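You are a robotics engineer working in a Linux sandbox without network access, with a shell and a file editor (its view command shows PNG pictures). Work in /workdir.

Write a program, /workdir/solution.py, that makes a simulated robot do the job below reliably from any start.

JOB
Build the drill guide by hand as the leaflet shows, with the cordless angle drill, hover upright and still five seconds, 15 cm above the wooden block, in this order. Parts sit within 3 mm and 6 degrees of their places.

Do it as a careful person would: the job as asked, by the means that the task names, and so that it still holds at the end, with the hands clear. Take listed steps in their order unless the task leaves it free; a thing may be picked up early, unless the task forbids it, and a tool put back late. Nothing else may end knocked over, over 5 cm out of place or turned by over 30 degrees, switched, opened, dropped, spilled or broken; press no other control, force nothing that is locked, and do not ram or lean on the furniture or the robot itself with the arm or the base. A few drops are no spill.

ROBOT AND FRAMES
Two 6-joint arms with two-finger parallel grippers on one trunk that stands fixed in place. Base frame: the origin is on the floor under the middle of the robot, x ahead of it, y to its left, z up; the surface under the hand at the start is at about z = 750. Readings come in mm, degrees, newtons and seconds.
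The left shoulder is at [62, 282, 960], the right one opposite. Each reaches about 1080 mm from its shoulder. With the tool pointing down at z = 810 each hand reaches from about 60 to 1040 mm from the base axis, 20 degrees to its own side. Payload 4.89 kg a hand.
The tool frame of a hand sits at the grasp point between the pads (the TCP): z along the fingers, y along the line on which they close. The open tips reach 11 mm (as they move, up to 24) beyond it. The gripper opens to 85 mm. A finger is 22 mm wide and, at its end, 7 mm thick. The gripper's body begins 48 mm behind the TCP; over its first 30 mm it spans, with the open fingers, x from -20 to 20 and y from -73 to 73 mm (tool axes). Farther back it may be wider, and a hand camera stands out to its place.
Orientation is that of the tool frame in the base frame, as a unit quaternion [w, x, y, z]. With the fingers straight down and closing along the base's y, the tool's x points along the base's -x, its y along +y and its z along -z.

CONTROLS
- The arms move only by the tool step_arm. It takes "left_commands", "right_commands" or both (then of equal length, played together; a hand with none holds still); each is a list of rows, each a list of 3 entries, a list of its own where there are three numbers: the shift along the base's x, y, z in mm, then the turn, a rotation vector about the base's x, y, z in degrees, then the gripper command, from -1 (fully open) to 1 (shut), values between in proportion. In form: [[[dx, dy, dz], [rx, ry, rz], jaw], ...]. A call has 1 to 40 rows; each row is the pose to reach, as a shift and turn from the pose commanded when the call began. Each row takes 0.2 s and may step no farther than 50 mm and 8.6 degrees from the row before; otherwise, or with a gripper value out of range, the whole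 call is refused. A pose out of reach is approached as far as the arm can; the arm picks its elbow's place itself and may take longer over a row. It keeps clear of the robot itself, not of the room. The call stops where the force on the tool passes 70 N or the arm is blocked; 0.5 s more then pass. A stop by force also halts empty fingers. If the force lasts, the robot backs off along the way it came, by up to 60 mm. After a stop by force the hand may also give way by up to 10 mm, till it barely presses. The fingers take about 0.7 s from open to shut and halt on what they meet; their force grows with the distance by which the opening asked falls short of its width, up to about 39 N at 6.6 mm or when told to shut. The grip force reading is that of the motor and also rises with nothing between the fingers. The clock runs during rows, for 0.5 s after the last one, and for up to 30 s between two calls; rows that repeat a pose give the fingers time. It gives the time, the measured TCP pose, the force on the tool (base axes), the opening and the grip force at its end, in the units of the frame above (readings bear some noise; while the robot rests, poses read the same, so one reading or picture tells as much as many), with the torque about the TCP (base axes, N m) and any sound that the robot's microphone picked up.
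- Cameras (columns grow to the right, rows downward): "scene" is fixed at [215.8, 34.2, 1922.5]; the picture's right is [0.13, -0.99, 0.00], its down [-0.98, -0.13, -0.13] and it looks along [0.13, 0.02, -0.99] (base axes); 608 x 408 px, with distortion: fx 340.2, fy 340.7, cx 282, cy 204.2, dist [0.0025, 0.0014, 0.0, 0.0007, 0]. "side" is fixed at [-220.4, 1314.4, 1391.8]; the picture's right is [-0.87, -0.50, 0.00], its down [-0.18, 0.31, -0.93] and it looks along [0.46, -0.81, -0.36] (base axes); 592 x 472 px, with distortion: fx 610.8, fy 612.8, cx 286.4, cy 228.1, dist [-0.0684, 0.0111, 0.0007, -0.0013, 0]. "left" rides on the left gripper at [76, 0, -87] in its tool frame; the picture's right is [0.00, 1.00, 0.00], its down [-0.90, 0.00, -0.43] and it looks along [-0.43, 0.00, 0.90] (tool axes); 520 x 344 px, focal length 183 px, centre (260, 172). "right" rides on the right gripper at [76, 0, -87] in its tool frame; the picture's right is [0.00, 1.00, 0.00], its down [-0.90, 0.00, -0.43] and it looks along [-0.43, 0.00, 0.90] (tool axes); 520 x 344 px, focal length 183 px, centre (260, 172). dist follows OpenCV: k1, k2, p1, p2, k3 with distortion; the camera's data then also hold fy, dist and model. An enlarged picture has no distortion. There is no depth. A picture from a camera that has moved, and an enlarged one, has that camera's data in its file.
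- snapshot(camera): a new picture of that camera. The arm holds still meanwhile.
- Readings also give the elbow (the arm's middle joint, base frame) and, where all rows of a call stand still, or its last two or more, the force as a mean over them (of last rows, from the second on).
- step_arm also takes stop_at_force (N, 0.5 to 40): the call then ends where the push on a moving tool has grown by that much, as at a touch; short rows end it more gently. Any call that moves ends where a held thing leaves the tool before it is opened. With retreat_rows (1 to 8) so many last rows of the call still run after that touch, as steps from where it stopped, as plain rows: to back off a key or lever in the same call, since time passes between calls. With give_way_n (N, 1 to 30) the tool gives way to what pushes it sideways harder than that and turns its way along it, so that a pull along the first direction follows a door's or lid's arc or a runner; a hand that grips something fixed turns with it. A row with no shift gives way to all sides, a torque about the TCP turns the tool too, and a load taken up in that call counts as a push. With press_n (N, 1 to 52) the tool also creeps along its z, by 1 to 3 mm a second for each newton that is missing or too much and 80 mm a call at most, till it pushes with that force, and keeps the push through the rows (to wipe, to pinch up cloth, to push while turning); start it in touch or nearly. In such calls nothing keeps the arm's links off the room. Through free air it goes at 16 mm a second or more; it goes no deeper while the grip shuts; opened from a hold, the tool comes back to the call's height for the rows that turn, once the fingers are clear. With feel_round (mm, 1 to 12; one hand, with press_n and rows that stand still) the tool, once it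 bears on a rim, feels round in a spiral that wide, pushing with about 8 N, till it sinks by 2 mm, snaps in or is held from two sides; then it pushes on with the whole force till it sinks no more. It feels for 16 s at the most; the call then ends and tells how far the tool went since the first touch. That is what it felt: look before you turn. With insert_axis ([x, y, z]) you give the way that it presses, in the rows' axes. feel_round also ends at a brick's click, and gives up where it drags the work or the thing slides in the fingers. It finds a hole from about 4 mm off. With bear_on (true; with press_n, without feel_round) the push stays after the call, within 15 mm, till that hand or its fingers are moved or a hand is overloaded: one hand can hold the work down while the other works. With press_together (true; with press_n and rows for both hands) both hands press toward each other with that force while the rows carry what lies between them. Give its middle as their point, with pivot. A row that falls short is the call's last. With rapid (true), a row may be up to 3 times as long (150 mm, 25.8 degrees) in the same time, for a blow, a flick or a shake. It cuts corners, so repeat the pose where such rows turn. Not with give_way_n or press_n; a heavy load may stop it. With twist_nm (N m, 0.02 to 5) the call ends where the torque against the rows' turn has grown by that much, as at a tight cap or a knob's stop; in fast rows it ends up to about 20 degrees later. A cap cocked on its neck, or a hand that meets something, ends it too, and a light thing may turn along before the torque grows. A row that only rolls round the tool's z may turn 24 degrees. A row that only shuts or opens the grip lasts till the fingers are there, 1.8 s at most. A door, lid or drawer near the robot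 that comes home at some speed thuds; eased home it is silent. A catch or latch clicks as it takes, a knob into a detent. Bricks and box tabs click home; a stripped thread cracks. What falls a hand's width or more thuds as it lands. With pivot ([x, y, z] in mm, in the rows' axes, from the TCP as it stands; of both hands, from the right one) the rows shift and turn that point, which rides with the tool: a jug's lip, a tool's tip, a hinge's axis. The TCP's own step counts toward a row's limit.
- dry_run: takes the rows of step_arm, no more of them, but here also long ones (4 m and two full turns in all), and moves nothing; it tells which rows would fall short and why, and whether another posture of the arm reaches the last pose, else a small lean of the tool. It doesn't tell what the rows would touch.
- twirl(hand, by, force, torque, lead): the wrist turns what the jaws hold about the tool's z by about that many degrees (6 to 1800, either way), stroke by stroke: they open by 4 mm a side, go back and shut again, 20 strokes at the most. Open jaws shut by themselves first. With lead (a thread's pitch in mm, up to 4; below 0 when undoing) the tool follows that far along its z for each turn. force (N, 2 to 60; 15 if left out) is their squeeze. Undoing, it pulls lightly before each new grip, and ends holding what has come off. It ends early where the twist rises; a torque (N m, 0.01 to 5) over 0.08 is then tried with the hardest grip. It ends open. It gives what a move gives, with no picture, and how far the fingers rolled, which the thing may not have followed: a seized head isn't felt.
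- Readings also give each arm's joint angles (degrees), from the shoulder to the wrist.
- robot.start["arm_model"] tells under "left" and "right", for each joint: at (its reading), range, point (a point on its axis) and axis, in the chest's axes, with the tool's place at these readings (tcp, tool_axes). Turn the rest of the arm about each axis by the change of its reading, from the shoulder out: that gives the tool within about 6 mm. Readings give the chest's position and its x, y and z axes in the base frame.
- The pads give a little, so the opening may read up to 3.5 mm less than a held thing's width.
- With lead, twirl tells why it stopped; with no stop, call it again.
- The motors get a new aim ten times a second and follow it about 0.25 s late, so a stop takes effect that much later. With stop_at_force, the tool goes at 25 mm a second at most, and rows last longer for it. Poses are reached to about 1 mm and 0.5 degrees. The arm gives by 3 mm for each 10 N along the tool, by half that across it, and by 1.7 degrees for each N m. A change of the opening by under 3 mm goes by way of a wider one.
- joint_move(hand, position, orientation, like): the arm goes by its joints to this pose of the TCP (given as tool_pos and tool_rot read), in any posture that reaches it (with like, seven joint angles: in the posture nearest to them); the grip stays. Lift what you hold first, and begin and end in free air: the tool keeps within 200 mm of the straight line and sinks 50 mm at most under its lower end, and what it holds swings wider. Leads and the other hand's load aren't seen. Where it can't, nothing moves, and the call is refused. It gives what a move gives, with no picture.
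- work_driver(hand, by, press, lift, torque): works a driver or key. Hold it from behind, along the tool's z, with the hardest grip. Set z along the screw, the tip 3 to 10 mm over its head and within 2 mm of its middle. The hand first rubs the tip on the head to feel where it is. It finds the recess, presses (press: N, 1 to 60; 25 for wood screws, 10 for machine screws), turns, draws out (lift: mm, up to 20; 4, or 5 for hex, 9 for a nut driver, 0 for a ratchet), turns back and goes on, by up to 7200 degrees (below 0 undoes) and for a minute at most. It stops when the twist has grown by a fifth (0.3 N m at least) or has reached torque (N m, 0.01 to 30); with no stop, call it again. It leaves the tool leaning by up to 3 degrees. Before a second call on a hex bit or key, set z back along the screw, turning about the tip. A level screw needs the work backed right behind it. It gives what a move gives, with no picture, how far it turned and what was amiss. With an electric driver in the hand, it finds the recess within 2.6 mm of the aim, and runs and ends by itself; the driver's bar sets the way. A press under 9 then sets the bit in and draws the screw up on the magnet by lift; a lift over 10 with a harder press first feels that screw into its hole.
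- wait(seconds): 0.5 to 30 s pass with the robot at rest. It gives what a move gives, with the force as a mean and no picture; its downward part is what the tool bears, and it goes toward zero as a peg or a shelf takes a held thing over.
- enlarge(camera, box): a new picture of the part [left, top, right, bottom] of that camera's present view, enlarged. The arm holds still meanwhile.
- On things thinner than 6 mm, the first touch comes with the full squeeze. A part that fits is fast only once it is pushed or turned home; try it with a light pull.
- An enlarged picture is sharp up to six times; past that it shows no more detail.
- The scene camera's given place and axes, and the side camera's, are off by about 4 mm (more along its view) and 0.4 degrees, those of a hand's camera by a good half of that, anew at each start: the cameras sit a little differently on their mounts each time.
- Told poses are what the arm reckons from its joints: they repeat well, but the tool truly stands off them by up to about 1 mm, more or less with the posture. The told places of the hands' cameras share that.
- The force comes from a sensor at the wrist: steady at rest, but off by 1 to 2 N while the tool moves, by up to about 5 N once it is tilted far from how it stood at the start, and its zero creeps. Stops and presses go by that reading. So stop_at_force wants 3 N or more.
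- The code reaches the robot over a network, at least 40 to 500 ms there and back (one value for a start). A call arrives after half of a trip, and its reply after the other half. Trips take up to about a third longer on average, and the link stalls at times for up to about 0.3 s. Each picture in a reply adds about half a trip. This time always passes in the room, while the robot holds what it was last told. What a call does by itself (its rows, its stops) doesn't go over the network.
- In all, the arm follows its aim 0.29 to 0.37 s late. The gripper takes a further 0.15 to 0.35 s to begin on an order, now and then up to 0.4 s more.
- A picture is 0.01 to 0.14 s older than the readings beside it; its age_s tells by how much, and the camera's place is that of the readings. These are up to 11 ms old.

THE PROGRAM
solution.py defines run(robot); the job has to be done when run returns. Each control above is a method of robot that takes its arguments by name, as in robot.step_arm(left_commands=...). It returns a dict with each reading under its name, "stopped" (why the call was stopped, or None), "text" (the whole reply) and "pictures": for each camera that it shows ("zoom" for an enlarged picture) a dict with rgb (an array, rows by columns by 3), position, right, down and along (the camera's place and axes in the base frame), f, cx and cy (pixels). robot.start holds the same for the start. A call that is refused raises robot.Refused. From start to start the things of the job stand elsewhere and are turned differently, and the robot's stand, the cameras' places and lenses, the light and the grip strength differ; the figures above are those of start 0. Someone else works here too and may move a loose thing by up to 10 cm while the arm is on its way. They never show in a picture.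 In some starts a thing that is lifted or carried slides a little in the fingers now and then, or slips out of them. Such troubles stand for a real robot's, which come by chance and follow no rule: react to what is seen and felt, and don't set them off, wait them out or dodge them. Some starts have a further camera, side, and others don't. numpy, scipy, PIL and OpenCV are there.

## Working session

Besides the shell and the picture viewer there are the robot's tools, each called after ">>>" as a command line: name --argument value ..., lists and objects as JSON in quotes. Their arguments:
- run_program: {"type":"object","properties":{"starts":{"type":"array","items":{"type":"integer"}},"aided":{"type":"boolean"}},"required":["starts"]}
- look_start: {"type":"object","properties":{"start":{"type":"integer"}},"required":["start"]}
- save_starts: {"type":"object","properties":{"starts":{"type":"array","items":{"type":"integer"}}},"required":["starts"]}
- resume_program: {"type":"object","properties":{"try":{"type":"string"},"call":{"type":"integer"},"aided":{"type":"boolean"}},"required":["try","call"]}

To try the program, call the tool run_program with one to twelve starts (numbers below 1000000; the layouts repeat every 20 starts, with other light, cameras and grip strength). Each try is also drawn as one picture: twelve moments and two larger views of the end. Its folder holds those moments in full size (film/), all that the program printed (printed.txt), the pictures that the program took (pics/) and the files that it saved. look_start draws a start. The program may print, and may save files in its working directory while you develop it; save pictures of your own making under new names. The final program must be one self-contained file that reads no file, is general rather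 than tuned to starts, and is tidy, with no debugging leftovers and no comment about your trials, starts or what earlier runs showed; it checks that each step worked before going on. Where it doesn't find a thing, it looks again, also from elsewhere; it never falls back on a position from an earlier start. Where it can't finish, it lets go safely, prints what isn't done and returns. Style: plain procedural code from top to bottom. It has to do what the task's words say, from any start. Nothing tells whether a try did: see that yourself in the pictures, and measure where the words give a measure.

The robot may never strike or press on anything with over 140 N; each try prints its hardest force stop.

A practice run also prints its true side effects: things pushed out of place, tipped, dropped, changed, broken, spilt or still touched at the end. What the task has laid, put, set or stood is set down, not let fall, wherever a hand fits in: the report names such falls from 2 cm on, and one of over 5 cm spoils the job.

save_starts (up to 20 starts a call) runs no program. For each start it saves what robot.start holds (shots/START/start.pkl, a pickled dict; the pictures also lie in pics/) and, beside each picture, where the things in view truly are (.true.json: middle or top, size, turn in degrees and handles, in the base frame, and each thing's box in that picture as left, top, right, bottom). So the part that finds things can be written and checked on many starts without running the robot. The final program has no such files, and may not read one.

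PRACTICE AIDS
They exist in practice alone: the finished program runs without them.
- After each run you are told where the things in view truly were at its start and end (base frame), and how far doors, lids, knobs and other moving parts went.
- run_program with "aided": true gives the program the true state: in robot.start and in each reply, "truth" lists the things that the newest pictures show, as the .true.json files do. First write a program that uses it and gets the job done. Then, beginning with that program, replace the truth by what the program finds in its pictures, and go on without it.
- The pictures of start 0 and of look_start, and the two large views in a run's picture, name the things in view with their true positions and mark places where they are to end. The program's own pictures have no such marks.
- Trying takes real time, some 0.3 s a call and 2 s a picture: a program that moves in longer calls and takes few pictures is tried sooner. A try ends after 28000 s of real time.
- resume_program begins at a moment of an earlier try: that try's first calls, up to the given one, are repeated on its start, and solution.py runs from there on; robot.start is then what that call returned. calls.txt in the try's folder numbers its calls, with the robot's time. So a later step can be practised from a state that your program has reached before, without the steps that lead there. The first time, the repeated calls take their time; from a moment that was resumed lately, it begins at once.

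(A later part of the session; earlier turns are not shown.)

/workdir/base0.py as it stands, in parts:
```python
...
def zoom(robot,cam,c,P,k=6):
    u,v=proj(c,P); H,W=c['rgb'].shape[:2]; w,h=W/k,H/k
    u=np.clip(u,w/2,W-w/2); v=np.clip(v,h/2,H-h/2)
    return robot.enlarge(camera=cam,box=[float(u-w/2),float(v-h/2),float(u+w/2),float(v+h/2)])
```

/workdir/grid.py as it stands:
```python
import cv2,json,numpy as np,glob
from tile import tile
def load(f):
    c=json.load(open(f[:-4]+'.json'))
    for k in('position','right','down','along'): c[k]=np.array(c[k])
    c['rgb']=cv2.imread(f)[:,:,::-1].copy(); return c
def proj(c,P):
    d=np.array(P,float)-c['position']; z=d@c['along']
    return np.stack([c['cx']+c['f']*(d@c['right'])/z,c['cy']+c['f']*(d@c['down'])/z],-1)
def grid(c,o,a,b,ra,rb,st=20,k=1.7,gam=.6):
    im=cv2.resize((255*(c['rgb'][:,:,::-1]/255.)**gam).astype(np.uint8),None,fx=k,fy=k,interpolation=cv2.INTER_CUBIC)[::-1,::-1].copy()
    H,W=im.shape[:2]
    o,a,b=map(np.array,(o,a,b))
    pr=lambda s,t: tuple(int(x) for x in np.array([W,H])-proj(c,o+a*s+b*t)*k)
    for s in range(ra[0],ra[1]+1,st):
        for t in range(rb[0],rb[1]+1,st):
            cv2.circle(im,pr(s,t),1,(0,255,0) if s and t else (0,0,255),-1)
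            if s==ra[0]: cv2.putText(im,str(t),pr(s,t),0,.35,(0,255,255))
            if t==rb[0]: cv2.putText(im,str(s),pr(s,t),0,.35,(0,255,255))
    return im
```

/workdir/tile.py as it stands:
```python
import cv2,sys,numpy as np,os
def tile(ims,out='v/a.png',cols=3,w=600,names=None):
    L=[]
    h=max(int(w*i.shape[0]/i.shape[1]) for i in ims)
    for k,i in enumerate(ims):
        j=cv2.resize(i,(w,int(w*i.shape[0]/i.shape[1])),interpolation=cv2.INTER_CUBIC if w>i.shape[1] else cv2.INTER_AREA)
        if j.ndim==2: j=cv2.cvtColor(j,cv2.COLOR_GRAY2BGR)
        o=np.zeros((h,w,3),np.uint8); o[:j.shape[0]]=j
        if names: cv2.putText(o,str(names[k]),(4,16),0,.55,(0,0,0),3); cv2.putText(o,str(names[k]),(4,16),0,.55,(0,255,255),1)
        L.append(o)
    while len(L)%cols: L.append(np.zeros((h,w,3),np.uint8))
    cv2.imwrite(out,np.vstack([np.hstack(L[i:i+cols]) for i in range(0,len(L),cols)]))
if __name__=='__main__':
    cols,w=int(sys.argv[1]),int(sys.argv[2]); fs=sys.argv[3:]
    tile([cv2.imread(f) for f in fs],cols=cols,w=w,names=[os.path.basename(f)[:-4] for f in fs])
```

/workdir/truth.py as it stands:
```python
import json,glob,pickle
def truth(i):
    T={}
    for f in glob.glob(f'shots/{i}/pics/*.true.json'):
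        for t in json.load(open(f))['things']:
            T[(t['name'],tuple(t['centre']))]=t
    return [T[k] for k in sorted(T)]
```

View /workdir/v/a.png

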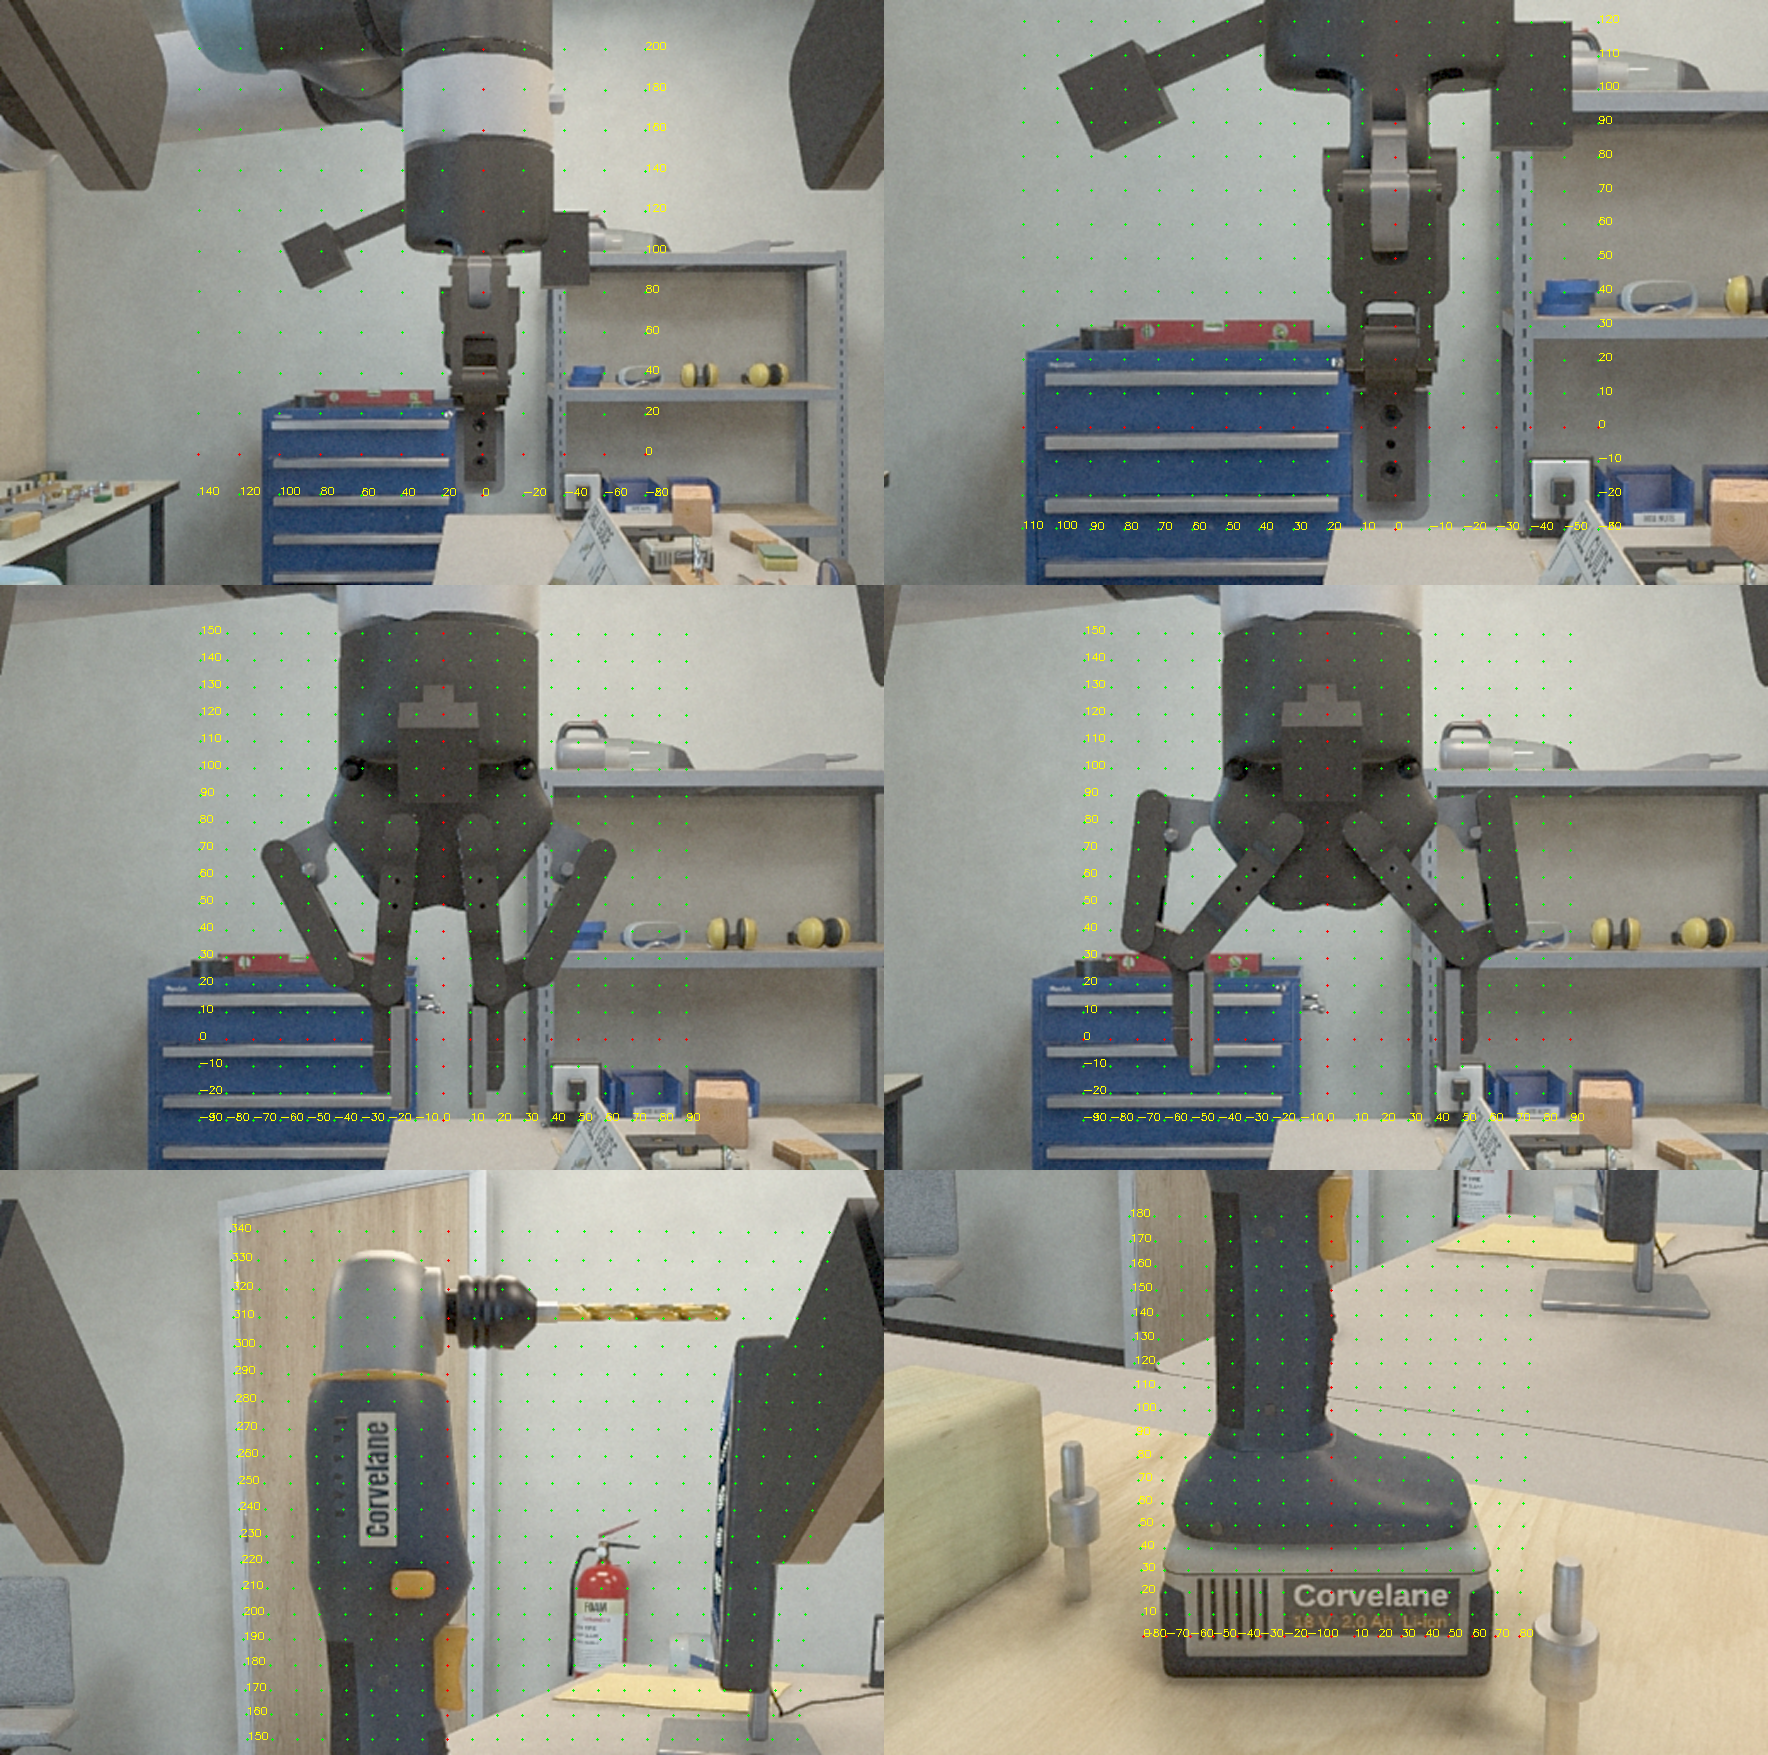

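```bash
cd /workdir; mkdir -p src
cat > src/a_head.py <<'E'
"""Build the drill guide, then hover the angle drill over the wooden block.

Lengths are in mm, angles in degrees, forces in newtons. A pose is a 4 x 4 matrix in the base frame.
"""
import itertools

import cv2
import numpy as np
from scipy import ndimage
from scipy.optimize import least_squares
from scipy.spatial.transform import Rotation

HANDS = ("right", "left")
SIDE = {"right": 1.0, "left": -1.0}
UP = np.array([0.0, 0.0, 1.0])


# ---------------------------------------------------------------- poses

def unit(v):
    v = np.asarray(v, float)
    return v / np.maximum(np.linalg.norm(v, axis=-1, keepdims=True), 1e-9)


def turn(vector):
    return Rotation.from_rotvec(np.asarray(vector, float), degrees=True).as_matrix()


def turn_vector(matrix):
    return Rotation.from_matrix(matrix).as_rotvec(degrees=True)


def pose_of(place=(0, 0, 0), axes=None):
    pose = np.eye(4)
    pose[:3, 3] = place
    if axes is not None:
        pose[:3, :3] = axes
    return pose


def flat_pose(x, y, z, yaw):
    return pose_of((x, y, z), turn((0, 0, yaw)))


def yaw_of(pose):
    return np.degrees(np.arctan2(pose[1, 0], pose[0, 0]))


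def lean_of(pose):
    return np.degrees(np.arccos(np.clip(pose[2, 2], -1, 1)))


def shifted(pose, shift):
    return pose_of(shift) @ pose


def carry(pose, points):
    """Points of a body's own frame in the base frame, for one pose or a stack of them."""
    points = np.asarray(points, float)
    if points.ndim == 1:
        return pose[..., :3, :3] @ points + pose[..., :3, 3]
    return points @ np.swapaxes(pose[..., :3, :3], -1, -2) + pose[..., None, :3, 3]


def gap_between(a, b):
    """Distance and angle between two poses."""
    return np.linalg.norm(a[:3, 3] - b[:3, 3]), np.linalg.norm(turn_vector(a[:3, :3] @ b[:3, :3].T))


E
cat > src/b_arm.py <<'E'
# ---------------------------------------------------------------- the arm's geometry

def read_arm(start, hand):
    """Link lengths and joint ranges from the arm model that comes with the start."""
    model = start["arm_model"][hand]
    point, axis = np.array(model["point"]), np.array(model["axis"])

    def across(a, b, along):
        return np.linalg.norm(np.cross(a - b, along))

    return {"foot": point[0] + np.array(start["chest position"]), "side": SIDE[hand],
            "upper": across(point[3], point[1], axis[1]), "fore": across(point[4], point[3], axis[1]),
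            "offset": abs((point[5] - point[0]) @ axis[1]), "link": across(point[6], point[5], axis[6]),
            "tool": across(np.array(model["tcp"]), point[5], axis[5]),
            "range": np.delete(np.array(model["range"]), 2, axis=0)}


def solve_arm(arm, poses):
    """Joint angles, the chain of joint places and the degrees of play left, for a stack of tool poses."""
    side, x, z = arm["side"], poses[:, :3, 0], poses[:, :3, 2]
    wrist = poses[:, :3, 3] - arm["tool"] * z - arm["foot"]
    out = np.maximum(np.hypot(wrist[:, 0], wrist[:, 1]), arm["offset"])
    swing = np.arctan2(wrist[:, 1], wrist[:, 0]) - np.arcsin(side * arm["offset"] / out)
    ahead = np.stack([np.cos(swing), np.sin(swing), 0 * swing], 1)
    left = np.cross(UP, ahead)
    link = unit(np.cross(z, left))
    knuckle = wrist - arm["link"] * link
    far, high = (knuckle * ahead).sum(1), knuckle[:, 2]
    upper, fore = arm["upper"], arm["fore"]
    bend = np.arccos(np.clip((far ** 2 + high ** 2 - upper ** 2 - fore ** 2) / (2 * upper * fore), -1, 1))
    lift = np.arctan2(far, high) - np.arctan2(fore * np.sin(bend), upper + fore * np.cos(bend))
    nod = lift + bend + np.arctan2(link[:, 2], (link * ahead).sum(1))
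    sway = np.pi / 2 - side * np.arcsin(np.clip((z * left).sum(1), -1, 1))
    roll = side * np.arctan2((np.cross(x, link) * z).sum(1), -(link * x).sum(1))
    angles = np.degrees(np.stack([side * swing, lift, bend, nod, sway, roll], 1))
    play = np.minimum(angles - arm["range"][:, 0], arm["range"][:, 1] - angles).min(1)
    play = np.min([play, angles[:, 2] - 12, angles[:, 4] - 15, 165 - angles[:, 4], (out - 190) / 5], axis=0)
    elbow = upper * (np.sin(lift)[:, None] * ahead + np.cos(lift)[:, None] * UP)
    inward = side * arm["offset"] * left
    chain = np.stack([inward, elbow + inward, elbow, knuckle - inward, knuckle, wrist], 1) + arm["foot"]
    return angles, chain, play


def tool_axes(arm, angles):
    """The tool's orientation at these joint angles."""
    side = arm["side"]
    swing, lift, bend, nod, sway, roll = angles
    return (turn((0, 0, side * swing)) @ turn((0, lift + bend - nod, 0)) @ turn((side * (90 - sway), 0, 0))
            @ turn((0, 180, 0)) @ turn((0, 0, side * roll)))


E
cat > t1.py <<'E'
exec(open('src/a_head.py').read()+open('src/b_arm.py').read())
import pickle
s=pickle.load(open('shots/2/start.pkl','rb'))
def P(p,q): return pose_of(p,Rotation.from_quat(q,scalar_first=True).as_matrix())
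for h,p,q in [('right',[638.3, -199.4, 879.6],[-0.298, 0.643, -0.639, -0.299]),('left',[625.8, 245.1, 1102.4],[0,0,1,0]),('right',[400.2, -249.8, 1100.0],[0.003, -0.001, 1.0, 0.002])]:
    a=read_arm(s,h); T=P(p,q)
    an,ch,pl=solve_arm(a,T[None]); print(an.round(1),ch[0,2].round(),pl, abs(tool_axes(a,an[0])-T[:3,:3]).max())
print(a)
E
python3 t1.py
python3 -c "
from grid import *
fs=sorted(glob.glob('runs/004_start2/pics/*zoom.png')); C=[load(f) for f in fs]
f3=sorted(glob.glob('runs/003_start2/pics/*zoom.png')); D=[load(f) for f in f3]
def side(c,o): 
    d=np.array(o)-c['position']; a=np.cross(d,[0,0,1]); return a/np.linalg.norm(a)
ims=[grid(C[8],[431,208,851],[1,0,0],[0,1,0],(-15,15),(-15,15),5),grid(C[9],[581,208,851],[1,0,0],[0,1,0],(-15,15),(-15,15),5)]
ims+=[grid(D[2],[639,-97,762],side(D[2],[639,-97,762]),[0,0,1],(-20,20),(0,80),10),grid(D[5],[313,-71,792],[np.cos(np.radians(100)),np.sin(np.radians(100)),0],[-np.sin(np.radians(100)),np.cos(np.radians(100)),0],(-100,100),(-20,20),10)]
tile(ims,cols=2,w=800)
"
```

```text
[[  -9.9   27.2  108.8  124.2   41.1 -105.6]] [ 252. -453. 1338.] [26.11222501] 3.3306690738754696e-16
[[ 4.1 11.7 83.  94.7 90.   4.1]] [ 146.  414. 1376.] [70.99862581] 1.2214968116007127e-16
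[[  5.8 -18.9 111.9  93.4  89.8   5.7]] [ -77. -434. 1362.] [37.6889403] 5.551115123125783e-16
{'foot': array([  60.2, -419.9,  960.1]), 'side': 1.0, 'upper': np.float64(425.00883775002904), 'fore': np.float64(391.9463136012153), 'offset': np.float64(133.9341), 'link': np.float64(99.98938801901977), 'tool': np.float64(242.03181207051438), 'range': array([[-170.,  170.],
       [ -95.,  112.],
       [   2.,  164.],
       [ -66.,  273.],
       [-170.,  170.],
       [-175.,  175.]])}
```

View /workdir/v/a.png

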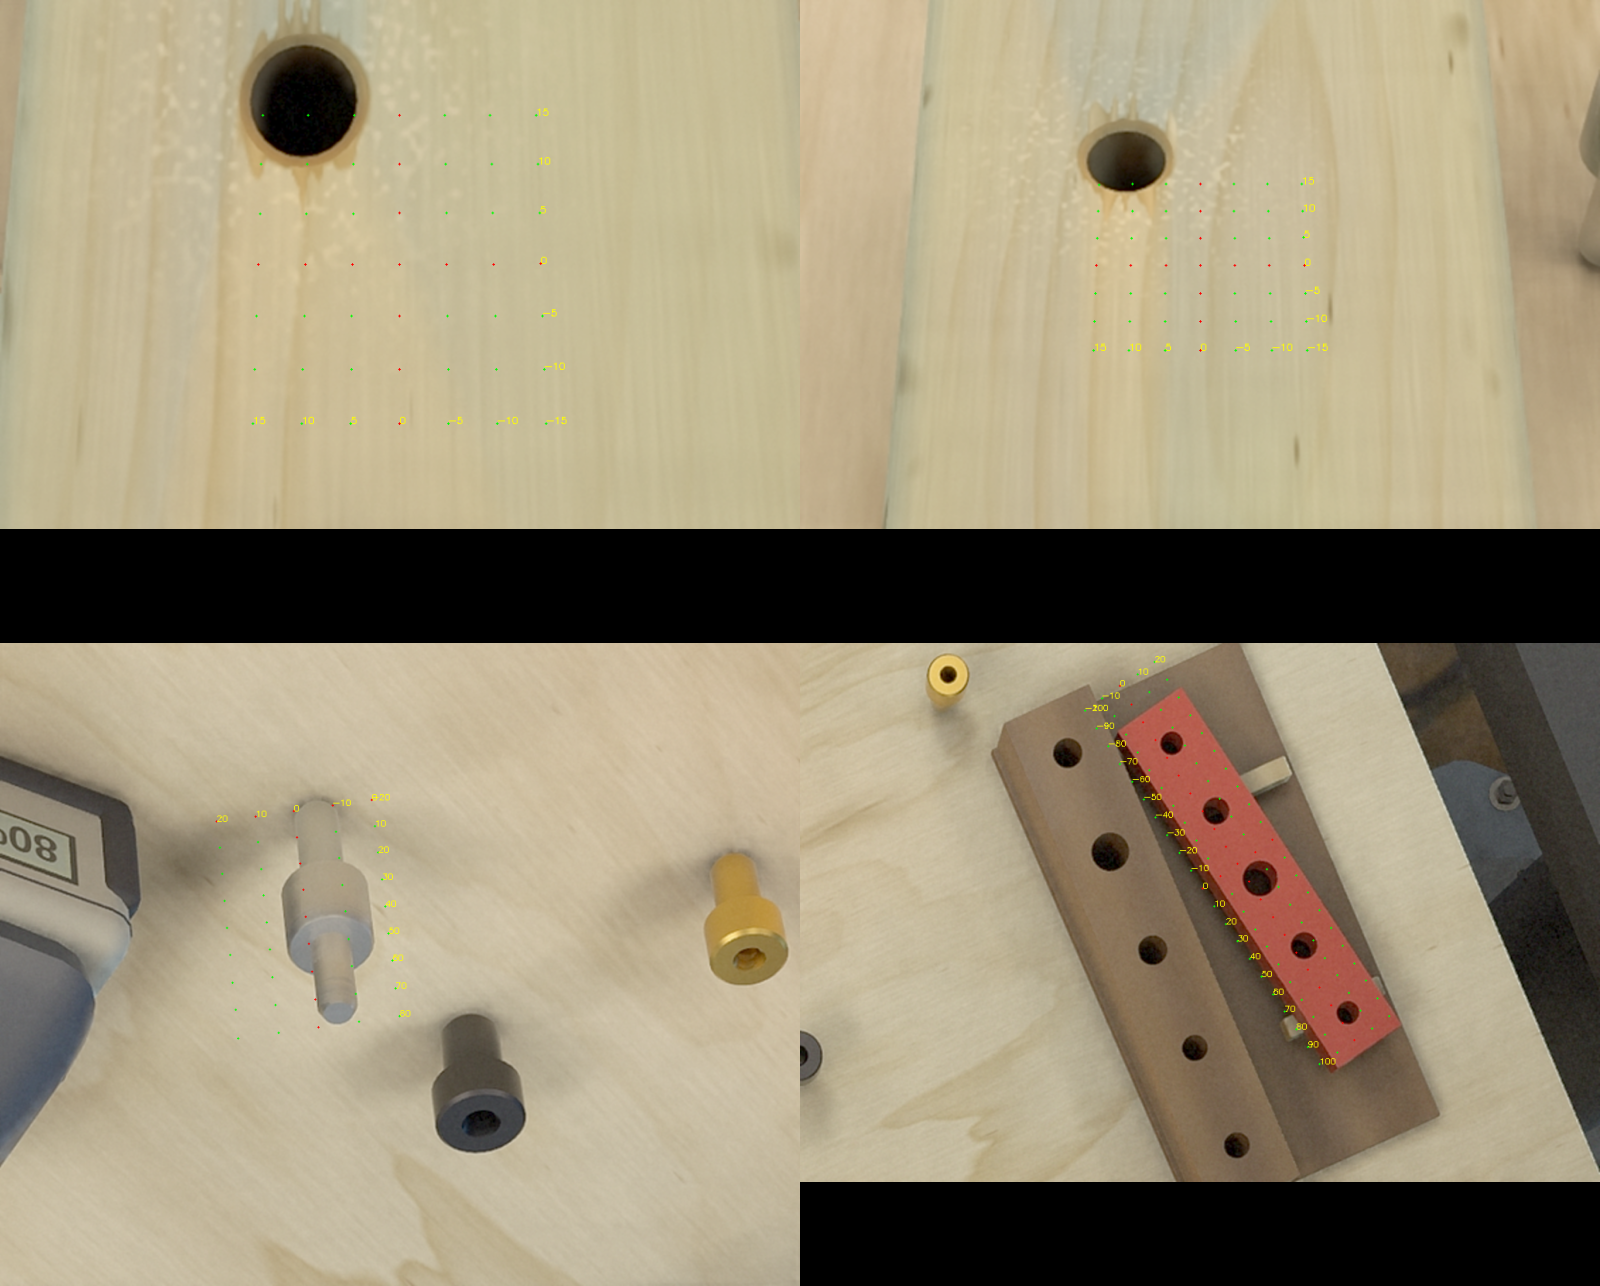

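```bash
cd /workdir; cat > src/c_io.py <<'E'
# ---------------------------------------------------------------- moving and taking pictures

def note(job, reply):
    job["now"].update({key: value for key, value in reply.items() if key != "pictures"})
    return reply


def tool_pose(job, hand):
    w, x, y, z = job["now"][hand + "_tool_rot"]
    return pose_of(job["now"][hand + "_tool_pos"], Rotation.from_quat([x, y, z, w]).as_matrix())


def opening(job, hand):
    return job["now"][hand + "_grip_width"]


def play_poses(job, hand, poses, **options):
    """Lead the tool through poses that are a row apart. Returns why it was stopped, or None."""
    origin, jaw = tool_pose(job, hand), float(1 - 2 * job["asked"][hand] / FULL_OPENING)
    for first in range(0, len(poses), 40):
        batch = poses[first:first + 40]
        rows = [[(p[:3, 3] - origin[:3, 3]).tolist(), turn_vector(p[:3, :3] @ origin[:3, :3].T).tolist(), jaw]
                for p in batch]
        reply = note(job, job["robot"].step_arm(**{hand + "_commands": rows}, **options))
        if reply["stopped"]:
            return reply["stopped"]
        origin = batch[-1]
    return None


def eased(distance, angle, step):
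    """Shares of a move, row by row, with a soft start and end and at most step mm a row."""
    count = int(np.ceil(1.5 * max(distance / step, angle / 7.5))) + 1
    share = np.arange(1, count + 1) / count
    return share ** 2 * (3 - 2 * share)


def straight(start, goal, step=40.0):
    shift, spin = goal[:3, 3] - start[:3, 3], turn_vector(goal[:3, :3] @ start[:3, :3].T)
    return np.array([pose_of(start[:3, 3] + s * shift, turn(s * spin) @ start[:3, :3])
                     for s in eased(*gap_between(start, goal), step)])


def move_straight(job, hand, goal, step=40.0, **options):
    return play_poses(job, hand, straight(tool_pose(job, hand), goal, step), **options)


def settle(job, hand, goal):
    """Take out the small rest by which the arm misses a pose."""
    for _ in range(3):
        distance, angle = gap_between(tool_pose(job, hand), goal)
        if distance < 0.25 and angle < 0.2:
            break
        play_poses(job, hand, straight(tool_pose(job, hand), goal))


def set_fingers(job, hand, width):
    job["asked"][hand] = float(np.clip(width, 0, FULL_OPENING))
    play_poses(job, hand, [tool_pose(job, hand)] * 3)
    return opening(job, hand)


def camera_pose(picture):
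    axes = np.array([picture["right"], picture["down"], picture["along"]]).T
    return pose_of(picture["position"], Rotation.from_matrix(axes).as_matrix())


def project(view, points):
    local = (np.asarray(points) - view["pose"][:3, 3]) @ view["pose"][:3, :3]
    return view["centre"] + view["f"] * local[..., :2] / np.maximum(local[..., 2:], 1.0)


def ray_to_height(view, pixels, height):
    flat = (np.asarray(pixels, float) - view["centre"]) / view["f"]
    rays = np.concatenate([flat, np.ones_like(flat[..., :1])], -1) @ view["pose"][:3, :3].T
    return view["pose"][:3, 3] + rays * (height - view["pose"][2, 3]) / rays[..., 2:]


def look(job, hand, points):
    """A picture from a hand's camera, enlarged so that these points just fit in."""
    lens, tool = job["lens"][hand], tool_pose(job, hand)
    pixels = project(dict(lens, pose=tool @ lens["mount"] @ lens["fix"]), points)
    low, high = np.clip(pixels.min(0), 0, lens["size"]), np.clip(pixels.max(0), 0, lens["size"])
    half = lens["size"] / 2 * np.clip(((high - low) / lens["size"]).max(), 1 / 6, 0.9)
    middle = np.clip((low + high) / 2, half, lens["size"] - half)
    picture = job["robot"].enlarge(camera=hand, box=np.r_[middle - half, middle + half].tolist())["pictures"]["zoom"]
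    return make_view(job, hand, picture)


def make_view(job, hand, picture):
    view = {"rgb": picture["rgb"], "told": camera_pose(picture), "f": picture["f"], "hand": hand,
            "centre": np.array([picture["cx"], picture["cy"]]) - 0.5, "tool": tool_pose(job, hand),
            "opening": opening(job, hand)}
    view["pose"] = view["told"] @ job["lens"][hand]["fix"]
    job["log"].append(dict(view, tag=job.get("tag")))  #DEV
    return view


def new_job(robot):
    job = {"robot": robot, "now": {}, "lens": {}, "asked": dict.fromkeys(HANDS, FULL_OPENING),
           "arm": {hand: read_arm(robot.start, hand) for hand in HANDS}}
    job["log"] = []  #DEV
    note(job, robot.start)
    for hand in HANDS:
        picture = robot.start["pictures"][hand]
        job["lens"][hand] = {"mount": np.linalg.inv(tool_pose(job, hand)) @ camera_pose(picture), "fix": np.eye(4),
                             "f": picture["f"], "centre": np.array([picture["cx"], picture["cy"]]),
                             "size": np.array(picture["rgb"].shape[1::-1], float)}
    return job


E
sed -i 's/^UP = .*/&\nFULL_OPENING = 85.0/' src/a_head.py
cat > exp.py <<'E'
import pickle
def down(yaw=0,pitch=0,roll=0): return turn((0,0,yaw))@turn((roll,0,0))@turn((0,180+pitch,0))
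def aimed(job,hand,target,R,dist,off=10):
    m=job['lens'][hand]['mount']
    d=unit([0,-np.tan(np.radians(off)),1])*dist
    return pose_of(np.array(target)-R@carry(m,d),R)
def cube(p,r): return np.array(p)+r*np.array(list(itertools.product((-1,1),(-1,1),(0,))))
def run(robot):
    job=new_job(robot)
    T={}
    for t in robot.start['truth']: T.setdefault(t['name'],[]).append(t)
    b=T['wooden block'][0]; B=flat_pose(*b['centre'][:2],851,b['yaw']-90)
    H=carry(B,[[17-75,11,0],[17+75,11,0]])
    home={h:tool_pose(job,h) for h in HANDS}
    h='left'
    job['tag']='cal'
    for yaw,pitch,roll,dist in [(0,10,0,330),(0,10,0,170),(0,40,0,170),(0,-20,0,190),(0,10,-25,180),(-70,10,0,180),(-140,10,0,180),(-140,10,0,300),(-70,-15,0,180),(0,10,0,200),(70,10,0,180),(140,10,0,180),(70,35,0,180),(0,10,0,300)]:
        g=aimed(job,h,H.mean(0)-[30,0,0],down(yaw,pitch,roll),dist)
        print(move_straight(job,h,g),np.round(gap_between(tool_pose(job,h),g),2),end=' ')
        for k in range(2):
            play_poses(job,h,[g]); print(np.round(gap_between(tool_pose(job,h),g),2),end=' ')
        print()
        for p in H: look(job,h,cube(p,15))
    move_straight(job,h,shifted(home[h],(-100,200,100)))
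    h='right'
    for name,k in [('guide post',1),('black drill bushing',0),('gold drill bushing',1),('guide bar',0),('guide parts board',0)]:
        t=T[name][k]; job['tag']=name
        for yaw,pitch,dist in [(0,-40,170),(0,0,170),(70,-30,170)]:
            if 'b' ==name[6] or 'board' in name: dist=230; pitch=pitch*.5+10
            g=aimed(job,h,t['centre'],down(yaw,pitch-(15 if 'post' in name and pitch==0 else 0)),dist)
            move_straight(job,h,g)
            look(job,h,cube(t['centre'],max(t['size'])*.6))
    pickle.dump((job['log'],T),open('log.pkl','wb'))
E
cat src/a_head.py src/b_arm.py src/c_io.py exp.py > solution.py
```

```text
(no output)
```

>>> run_program --starts '[2]' --aided true

```text
start 2: the program ran to its end; ended at 149 s after 101 calls; force stops 0; side effects: none; picture: runs/005_start2/film.png
truly, at the start (base frame, mm): guide post middle [655.0, 124.0, 799.0], turned 40.0 degrees; guide post middle [639.0, -97.0, 799.0], turned 118.0 degrees; guide bar middle [313.0, -71.0, 785.0], turned 100.0 degrees; gold drill bushing middle [411.0, -217.0, 779.0], turned 175.0 degrees; black drill bushing middle [548.0, -85.0, 779.0], turned 39.0 degrees; gold drill bushing middle [554.0, -170.0, 779.0], turned 20.0 degrees; cordless angle drill middle [678.0, 12.0, 956.0], turned -65.0 degrees; wooden block middle [506.0, 208.0, 806.0], turned 90.0 degrees; gold drill bit middle [705.0, -45.0, 1074.0], turned -36.0 degrees; drill chuck middle [687.0, -6.0, 1074.0], turned to -0.0 degrees (shut 0.0, open 360.0); drill direction switch middle [675.0, 20.0, 974.0], slid to -0.0 (shut -5.0, open 5.0); drill trigger middle [680.0, 8.0, 941.0], slid to -0.0 (shut 0.0, open 7.0); plywood sheet middle [532.0, -9.0, 756.0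], turned 90.0 degrees; two amp-hour battery pack middle [679.0, 10.0, 798.0], turned -65.0 degrees; guide parts board middle [335.0, -60.0, 781.0], turned -90.0 degrees; masking tape strip middle [752.0, 409.0, 750.0], turned 170.0 degrees
truly, at the end (base frame, mm): guide post middle [655.0, 124.0, 799.0], turned 40.0 degrees; guide post middle [639.0, -97.0, 799.0], turned 118.0 degrees; guide bar middle [313.0, -71.0, 785.0], turned 100.0 degrees; gold drill bushing middle [411.0, -217.0, 779.0], turned 175.0 degrees; black drill bushing middle [548.0, -85.0, 779.0], turned 39.0 degrees; gold drill bushing middle [554.0, -170.0, 779.0], turned 20.0 degrees; cordless angle drill middle [678.0, 12.0, 956.0], turned -65.0 degrees; wooden block middle [506.0, 208.0, 806.0], turned 90.0 degrees; guide parts board middle [335.0, -60.0, 781.0], turned -90.0 degrees; plywood sheet middle [532.0, -9.0, 756.0], turned 90.0 degrees; drill trigger middle [680.0, 8.0, 941.0], slid to -0.0 (shut 0.0, open 7.0); drill direction switch middle [675.0, 20.0, 974.0], slid to -0.0 (shut -5.0, open 5.0); two amp-hour battery pack middle [679.0, 10.0, 798.0], turned -65.0 degrees; drill chuck middle [687.0, -6.0, 1074.0], turned to -0.0 degrees (shut 0.0, open 360.0); bar clamp middle [374.0, 305.0, 681.0], turned 152.0 degrees; gold drill bit middle [705.0, -45.0, 1074.0], turned -36.0 degrees
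truly, parts that move: drill chuck turns from 0 (shut) to 360 (open) degrees: -0 at the start, -0 to -0 on the way, -0 at the end; drill direction switch slides from -5 (shut) to 5 (open) mm: -0 at the start, -0 to -0 on the way, -0 at the end; drill trigger slides from 0 (shut) to 7 (open) mm: -0 at the start, -0 to -0 on the way, -0 at the end
None [0.64 0.17] [0.78 0.12] [0.94 0.12] 
None [0.53 0.38] [0.49 0.33] [0.84 0.26] 
None [0.4  0.17] [0.45 0.12] [0.41 0.12] 
None [0.69 0.27] [0.45 0.23] [0.5  0.23] 
None [0.43 0.37] [0.44 0.18] [1.17 0.18] 
None [0.81 0.21] [0.49 0.21] [1.   0.38] 
None [1.12 0.16] [0.65 0.42] [0.6  0.16] 
None [1.27 0.16] [0.49 0.16] [0.62 0.42] 
None [0.71 0.43] [0.61 0.47] [1.09 0.46] 
None [0.9  0.57] [0.68 0.35] [1.09 0.5 ] 
None [1.28 0.26] [0.62 0.19] [0.46 0.57] 
None [0.56 0.22] [0.5  0.21] [0.8 0.4] 
None [0.37 0.2 ] [0.76 0.26] [0.18 0.49] 
None [0.45 0.39] [0.35 0.34] [0.3  0.32]
```

```bash
cd /workdir; ls runs/005_start2; df -h . | tail -1
```

```text
calls.txt
film
film.png
log.pkl
pics
printed.txt
solution.py
/dev/vda        252G  1.6G   80G   2% /
```

```bash
cd /workdir; cat > src/d_shape.py <<'E'
# ---------------------------------------------------------------- shapes

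def box(x, y, z):
    """A solid between these limits: its pose, its half sizes and whether it is round."""
    limits = np.array([x, y, z], float)
    return pose_of(limits.mean(1)), np.ptp(limits, axis=1) / 2, False


def rod(radius, low, high, at=np.eye(4)):
    return at @ pose_of((0, 0, (low + high) / 2)), np.array([radius, radius, (high - low) / 2]), True


def placed(solids, pose):
    return [(pose @ own, half, is_round) for own, half, is_round in solids]


def distance_to(solids, points):
    """Distance of each point from the nearest solid; below zero inside."""
    nearest = np.full(points.shape[:-1], 1e4)
    for pose, half, is_round in solids:
        x, y, z = np.moveaxis(np.abs((points - pose[:3, 3]) @ pose[:3, :3]), -1, 0)
        over = [np.hypot(x, y) - half[0], z - half[2]] if is_round else [x - half[0], y - half[1], z - half[2]]
        outside = np.sqrt(sum(np.maximum(part, 0) ** 2 for part in over))
        nearest = np.minimum(nearest, outside + np.minimum(np.max(over, axis=0), 0))
    return nearest


def hidden(solids, points, eye):
    """Which points the solids hide from the eye."""
    blocked = np.zeros(np.broadcast_shapes(points.shape, np.shape(eye))[:-1], bool)
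    for pose, half, is_round in solids:
        start, way = (points - pose[:3, 3]) @ pose[:3, :3], (eye - points) @ pose[:3, :3] + 1e-9
        first, second = (0.1 - half - start) / way, (half - 0.1 - start) / way
        enter, leave = np.minimum(first, second).max(-1), np.maximum(first, second).min(-1)
        if is_round:
            a, b = (way[..., :2] ** 2).sum(-1), (way[..., :2] * start[..., :2]).sum(-1)
            root = np.sqrt(np.maximum(b * b - a * ((start[..., :2] ** 2).sum(-1) - (half[0] - 0.1) ** 2), 0))
            enter, leave = np.maximum(enter, (-b - root) / a), np.minimum(leave, (-b + root) / a)
        blocked |= (enter < leave) & (leave > 0) & (enter < 1)
    return blocked


def corners(solids, margin=0.0):
    signs = np.array(list(itertools.product((-1, 1), repeat=3)))
    return np.concatenate([carry(pose, signs * (half + margin)) for pose, half, _ in solids])


def line_samples(a, b, spacing):
    count = max(int(np.linalg.norm(b - a) / spacing), 1)
    share = (np.arange(count)[:, None] + 0.5) / count
    return np.c_[a + share * (b - a), np.tile(unit(b - a), (count, 1))]


def ring_samples(centre, radius, spacing):
    angle = np.linspace(0, 2 * np.pi, max(int(2 * np.pi * radius / spacing), 12), endpoint=False)
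    outward = np.c_[np.cos(angle), np.sin(angle), 0 * angle]
    return np.c_[centre + radius * outward, np.cross(UP, outward)]


def box_outline(solid, eye, spacing):
    pose, half, _ = solid
    local, pieces = eye - pose[:3, 3], []
    for along, sign_a, sign_b in itertools.product(range(3), (-1, 1), (-1, 1)):
        a, b = (along + 1) % 3, (along + 2) % 3
        if sign_a * local[a] > half[a] or sign_b * local[b] > half[b]:
            middle = pose[:3, 3] + half * (sign_a * np.eye(3)[a] + sign_b * np.eye(3)[b])
            pieces.append(line_samples(middle - half * np.eye(3)[along], middle + half * np.eye(3)[along], spacing))
    return pieces


def lathe_outline(profile, eye, spacing):
    """Rims and flanks of a turned part. The profile lists radius and height from the foot to the top."""
    profile, pieces = np.array(profile, float), []
    normals = unit(np.diff(profile, axis=0)[:, ::-1] * (1, -1))
    for i, (radius, height) in enumerate(profile[1:-1]):
        ring = ring_samples(UP * height, radius, spacing)
        sight = eye - ring[:, :3]
        facing = np.c_[(sight[:, :2] * ring[:, :2]).sum(1) / radius, sight[:, 2]] @ normals[i:i + 2].T > 0
        pieces.append(ring[facing.any(1)])
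        if normals[i + 1, 0] > 0.99 and np.hypot(*eye[:2]) > radius:
            for sign in (-1, 1):
                angle = np.arctan2(eye[1], eye[0]) + sign * np.arccos(radius / np.hypot(*eye[:2]))
                flank = radius * np.array([np.cos(angle), np.sin(angle), 0])
                pieces.append(line_samples(flank + UP * height, flank + UP * profile[i + 2, 1], spacing))
    return pieces


def outline(shape, pose, view, screens=()):
    """Points and directions along the edges that a view shows of a shape, in the shape's own frame."""
    eye = carry(np.linalg.inv(pose), view["pose"][:3, 3])
    spacing = max(shape["spacing"], 2.0 * np.linalg.norm(eye) / view["f"])
    pieces = lathe_outline(shape["profile"], eye, spacing) if "profile" in shape else []
    for solid in shape.get("edged", ()):
        pieces += box_outline(solid, eye, spacing)
    for *centre, radius in shape.get("holes", ()):
        pieces.append(ring_samples(np.array(centre), radius, spacing / 3))
    samples = np.concatenate(pieces)
    points = carry(pose, samples[:, :3])
    pixels = project(view, points)
    seen = (pixels > 3).all(1) & (pixels < np.array(view["rgb"].shape[1::-1]) - 4).all(1)
    seen &= ~hidden(shape["solids"], samples[:, :3], eye) & ~hidden(screens, points, view["pose"][:3, 3])
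    return samples[seen]


E
cat > src/e_fit.py <<'E'
# ---------------------------------------------------------------- fitting shapes to pictures

def sample(image, pixels):
    flat = pixels.reshape(-1, 2).astype(np.float32)
    padded = np.resize(flat, (-(-len(flat) // 1000), 1000, 2))
    values = cv2.remap(image, padded, None, cv2.INTER_LINEAR)
    return values.reshape(-1, *image.shape[2:])[:len(flat)].reshape(*pixels.shape[:-1], *image.shape[2:])


def tones(view):
    """Brightness, redness and yellowness on log scales, so that exposure and colour cast only shift them."""
    if "tones" not in view:
        red, green, blue = np.moveaxis(np.log(cv2.GaussianBlur(view["rgb"].astype(np.float32), (0, 0), 0.7) + 25), -1, 0)
        view["tones"] = np.dstack([(red + green + blue) / 3, red - green, green - blue])
    return view["tones"]


def edge_field(view):
    """The colour gradient's strength and doubled direction, in units of the picture's grain."""
    if "edges" not in view:
        image = tones(view) * np.float32([1, 2.5, 2.5])
        image[..., 1:] = cv2.GaussianBlur(image[..., 1:].copy(), (0, 0), 0.9)
        dx, dy = cv2.Scharr(image, -1, 1, 0) / 32, cv2.Scharr(image, -1, 0, 1) / 32
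        field = np.dstack([(dx * dx + dy * dy).sum(-1), (dx * dx - dy * dy).sum(-1), (2 * dx * dy).sum(-1)])
        view["edges"] = field / np.float32(4 * np.median(field[..., 0]) + 0.008 ** 2)
    return view["edges"]


def edge_normals(view, pose, samples):
    """Where outline samples fall in a view, the normals there, and how little each is foreshortened."""
    pixels = project(view, carry(pose, samples[:, :3]))
    along = project(view, carry(pose, samples[:, :3] + 0.1 * samples[:, 3:])) - pixels
    length = np.linalg.norm(along, axis=1)
    return pixels, unit(along)[:, ::-1] * (1, -1), length / length.max()


def doubled(normals):
    return np.c_[normals[:, 0] ** 2 - normals[:, 1] ** 2, 2 * normals[:, 0] * normals[:, 1]]


def nearest_edges(view, pixels, normals, reach):
    """For each point, the offset along its normal to the likeliest edge, and that edge's clarity from 0 to 1."""
    offsets = np.arange(-np.ceil(reach) - 1, np.ceil(reach) + 1.1, 0.5)
    lines = pixels[:, None] + offsets[:, None] * normals[:, None]
    sideways = (normals[:, ::-1] * (1, -1))[:, None]
    field = sum(sample(edge_field(view), lines + step * sideways) for step in (-1.5, 0, 1.5)) / 3
    power = np.maximum((field[..., 1:] * doubled(normals)[:, None]).sum(-1), 0)
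    clarity = (power / (field[..., 0] + 1e-6)) ** 3 * power / (power + 1)
    before, at, after = power[:, :-2], power[:, 1:-1], power[:, 2:]
    merit = ((at > before) & (at >= after)) * clarity[:, 1:-1] * at ** 0.1 * np.exp(-(offsets[1:-1] / reach) ** 2)
    rows, best = np.arange(len(pixels)), merit.argmax(1)
    before, at, after = before[rows, best], at[rows, best], after[rows, best]
    fine = np.clip(0.25 * (after - before) / np.maximum(2 * at - before - after, 1e-9), -0.5, 0.5)
    return offsets[best + 1] + fine, clarity[rows, best + 1] * (merit[rows, best] > 0)


def nudged(pose, frame, change):
    """The pose after a shift and a turn that are given in another frame."""
    return frame @ pose_of(change[:3], turn(change[3:6])) @ np.linalg.inv(frame) @ pose


def fit(shape, guess, views, give, reach, frame=None, screens=lambda view: (), slack=0.4):
    """Pull a shape's outline onto the edges in the views. Returns the pose and the share of outline seen.

    give: how far the guess may be off in each shift and turn of frame. reach: how far to look for edges.
    slack: how far each view may be off by itself.
    """
    frame = guess if frame is None else frame
    spread = np.r_[give, np.full(2 * len(views), slack)]
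    state, score = np.zeros(len(spread)), 0.0
    for narrowing in (1, 0.8, 0.6, 0.4, 0.25, 0.15, 0.1, 0, 0):
        pose = nudged(guess, frame, state)
        nearby = np.array([nudged(guess, frame, state[:6] + step) for step in 0.01 * np.eye(6)])
        stiffness, pull, seen, whole = np.diag(spread ** -2.0), -state / spread ** 2, 0.0, 1e-6
        for i, view in enumerate(views):
            samples = outline(shape, pose, view, screens(view))
            if len(samples) < 8:
                continue
            pixels, normals, weight = edge_normals(view, pose, samples)
            scale = view["f"] / max((carry(pose, samples[:, :3].mean(0)) - view["pose"][:3, 3]) @ view["pose"][:3, 2], 1)
            window, own = max(narrowing * reach * scale, 1.5, 0.35 * scale), slice(6 + 2 * i, 8 + 2 * i)
            offset, clarity = nearest_edges(view, pixels + scale * state[own], normals, window)
            slope = np.zeros((len(samples), len(state)))
            slope[:, :6] = ((project(view, carry(nearby, samples[:, :3])) - pixels) * normals).sum(-1).T / 0.01 / scale
            slope[:, own] = normals
            trust = weight * clarity / (1 + (offset / (0.7 * window)) ** 2) ** 2
            sure = 300 / weight.sum() / max(1, (2 * window / scale))
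            stiffness += sure * slope.T @ (trust[:, None] * slope)
            pull += sure * slope.T @ (trust * offset / scale)
            seen, whole = seen + (weight * clarity * (np.abs(offset) < 0.8 * window)).sum(), whole + weight.sum()
        state += np.linalg.solve(stiffness, pull)
        score = seen / whole
    return nudged(guess, frame, state), score


E
cat > dev.py <<'E'
import glob,pickle,time,json
for f in sorted(glob.glob('/workdir/src/*.py')): exec(compile(open(f).read(),f,'exec'))
from tile import tile
np.set_printoptions(suppress=True,precision=2,linewidth=200)
def draw(view,items,k=1.0,screens=lambda v:(),gam=.7):
    im=cv2.resize((255*(view['rgb'][:,:,::-1]/255.)**gam).astype(np.uint8),None,fx=k,fy=k,interpolation=cv2.INTER_CUBIC)
    for n,(shape,pose) in enumerate(items):
        s=outline(shape,pose,view,screens(view))
        for p in (project(view,carry(pose,s[:,:3]))+.5)*k-.5:
            im[int(round(p[1])),int(round(p[0]))]=(255,0,0) if im[int(p[1]),int(p[0])].mean()>70 else (0,255,0)
    return im
E
cat > t2.py <<'E'
from dev import *
log,T=pickle.load(open('runs/005_start2/log.pkl','rb'))
V=[v for v in log if v['tag']=='cal']
HOLE={'holes':[(0,0,0,5.8)],'solids':[],'spacing':2.}
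H=np.array([[506+17-75,219,851.],[506+17+75,219,851.]])
obs=[]
for i,v in enumerate(V):
    L=tones(v)[...,0]; m=L<np.median(L)-.5
    lab,n=ndimage.label(m); e=project(v,H[i%2])
    cs=np.array(ndimage.center_of_mass(m,lab,range(1,n+1)))[:,::-1]; ar=ndimage.sum(m,lab,range(1,n+1))
    d=np.linalg.norm(cs-e,axis=1)+1e3*(ar<200); c=cs[d.argmin()]
    p,s=fit(HOLE,pose_of(ray_to_height(v,c,851)),[v],[3,3,3,.01,.01,.01],2,slack=.001)
    sm=outline(HOLE,p,v)
    if len(sm)<8 or s<.7: print(i,s); continue
    px,n,w=edge_normals(v,p,sm); o,cl=nearest_edges(v,px,n,2)
    obs.append((v,i%2,px+o[:,None]*n,project(v,p[:3,3])))
def res(x):
    F=pose_of(x[:3],turn(x[3:6])); out=[]
    for v,k,e,c in obs:
        P=x[6+3*k:9+3*k]; w=dict(v,pose=v['told']@F)
        out.append((project(w,P)-c)/v['f']*((P-w['pose'][:3,3])@w['pose'][:3,2]))
    return np.concatenate(out)
r=least_squares(res,np.r_[np.zeros(6),H.ravel()]); print(r.x, np.linalg.norm(r.x[6:9]-r.x[9:])); print(r.fun.reshape(-1,2).T, r.fun.std())
print(np.sqrt(np.diag(np.linalg.inv(r.jac.T@r.jac)))*r.fun.std())
F=pose_of(r.x[:3],turn(r.x[3:6]))
print([round(np.linalg.norm((q:=ray_to_height(dict(v,pose=v['told']@F),e,r.x[8]))-q.mean(0),axis=1).mean(),2) for v,k,e,c in obs])
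tile([draw(v,[]) for v in log if v['tag']!='cal'],cols=3,w=480)
E
python3 t2.py
```

```text
[  0.79   0.61   1.8    0.22  -0.15   0.13 448.24 219.   849.47 600.61 219.   849.55] 152.36480759713857
[[ 0.01 -0.01 -0.09 -0.06 -0.04 -0.03 -0.13 -0.1   0.07  0.05 -0.01  0.06  0.07  0.03 -0.13 -0.09  0.04 -0.04 -0.07 -0.08  0.02  0.04  0.09 -0.02  0.11  0.08  0.12  0.1 ]
 [ 0.02  0.    0.05 -0.02 -0.08 -0.1  -0.02  0.01  0.1   0.12 -0.18 -0.08 -0.13  0.    0.06 -0.02  0.11  0.04  0.19  0.15 -0.1  -0.15  0.05 -0.08  0.09  0.14 -0.08 -0.08]] 0.0854278725387177
[0.07 0.07 0.21 0.02 0.02 0.1  0.05 0.08 0.08 0.12 0.18 0.1 ]
[np.float64(5.67), np.float64(5.63), np.float64(5.86), np.float64(5.82), np.float64(5.86), np.float64(5.86), np.float64(5.85), np.float64(5.61), np.float64(5.87), np.float64(5.8), np.float64(5.84), np.float64(5.81), np.float64(5.84), np.float64(5.86), np.float64(5.74), np.float64(5.73), np.float64(5.86), np.float64(5.79), np.float64(5.83), np.float64(5.78), np.float64(5.84), np.float64(5.82), np.float64(5.82), np.float64(5.85), np.float64(5.85), np.float64(5.84), np.float64(5.73), np.float64(5.66)]
```

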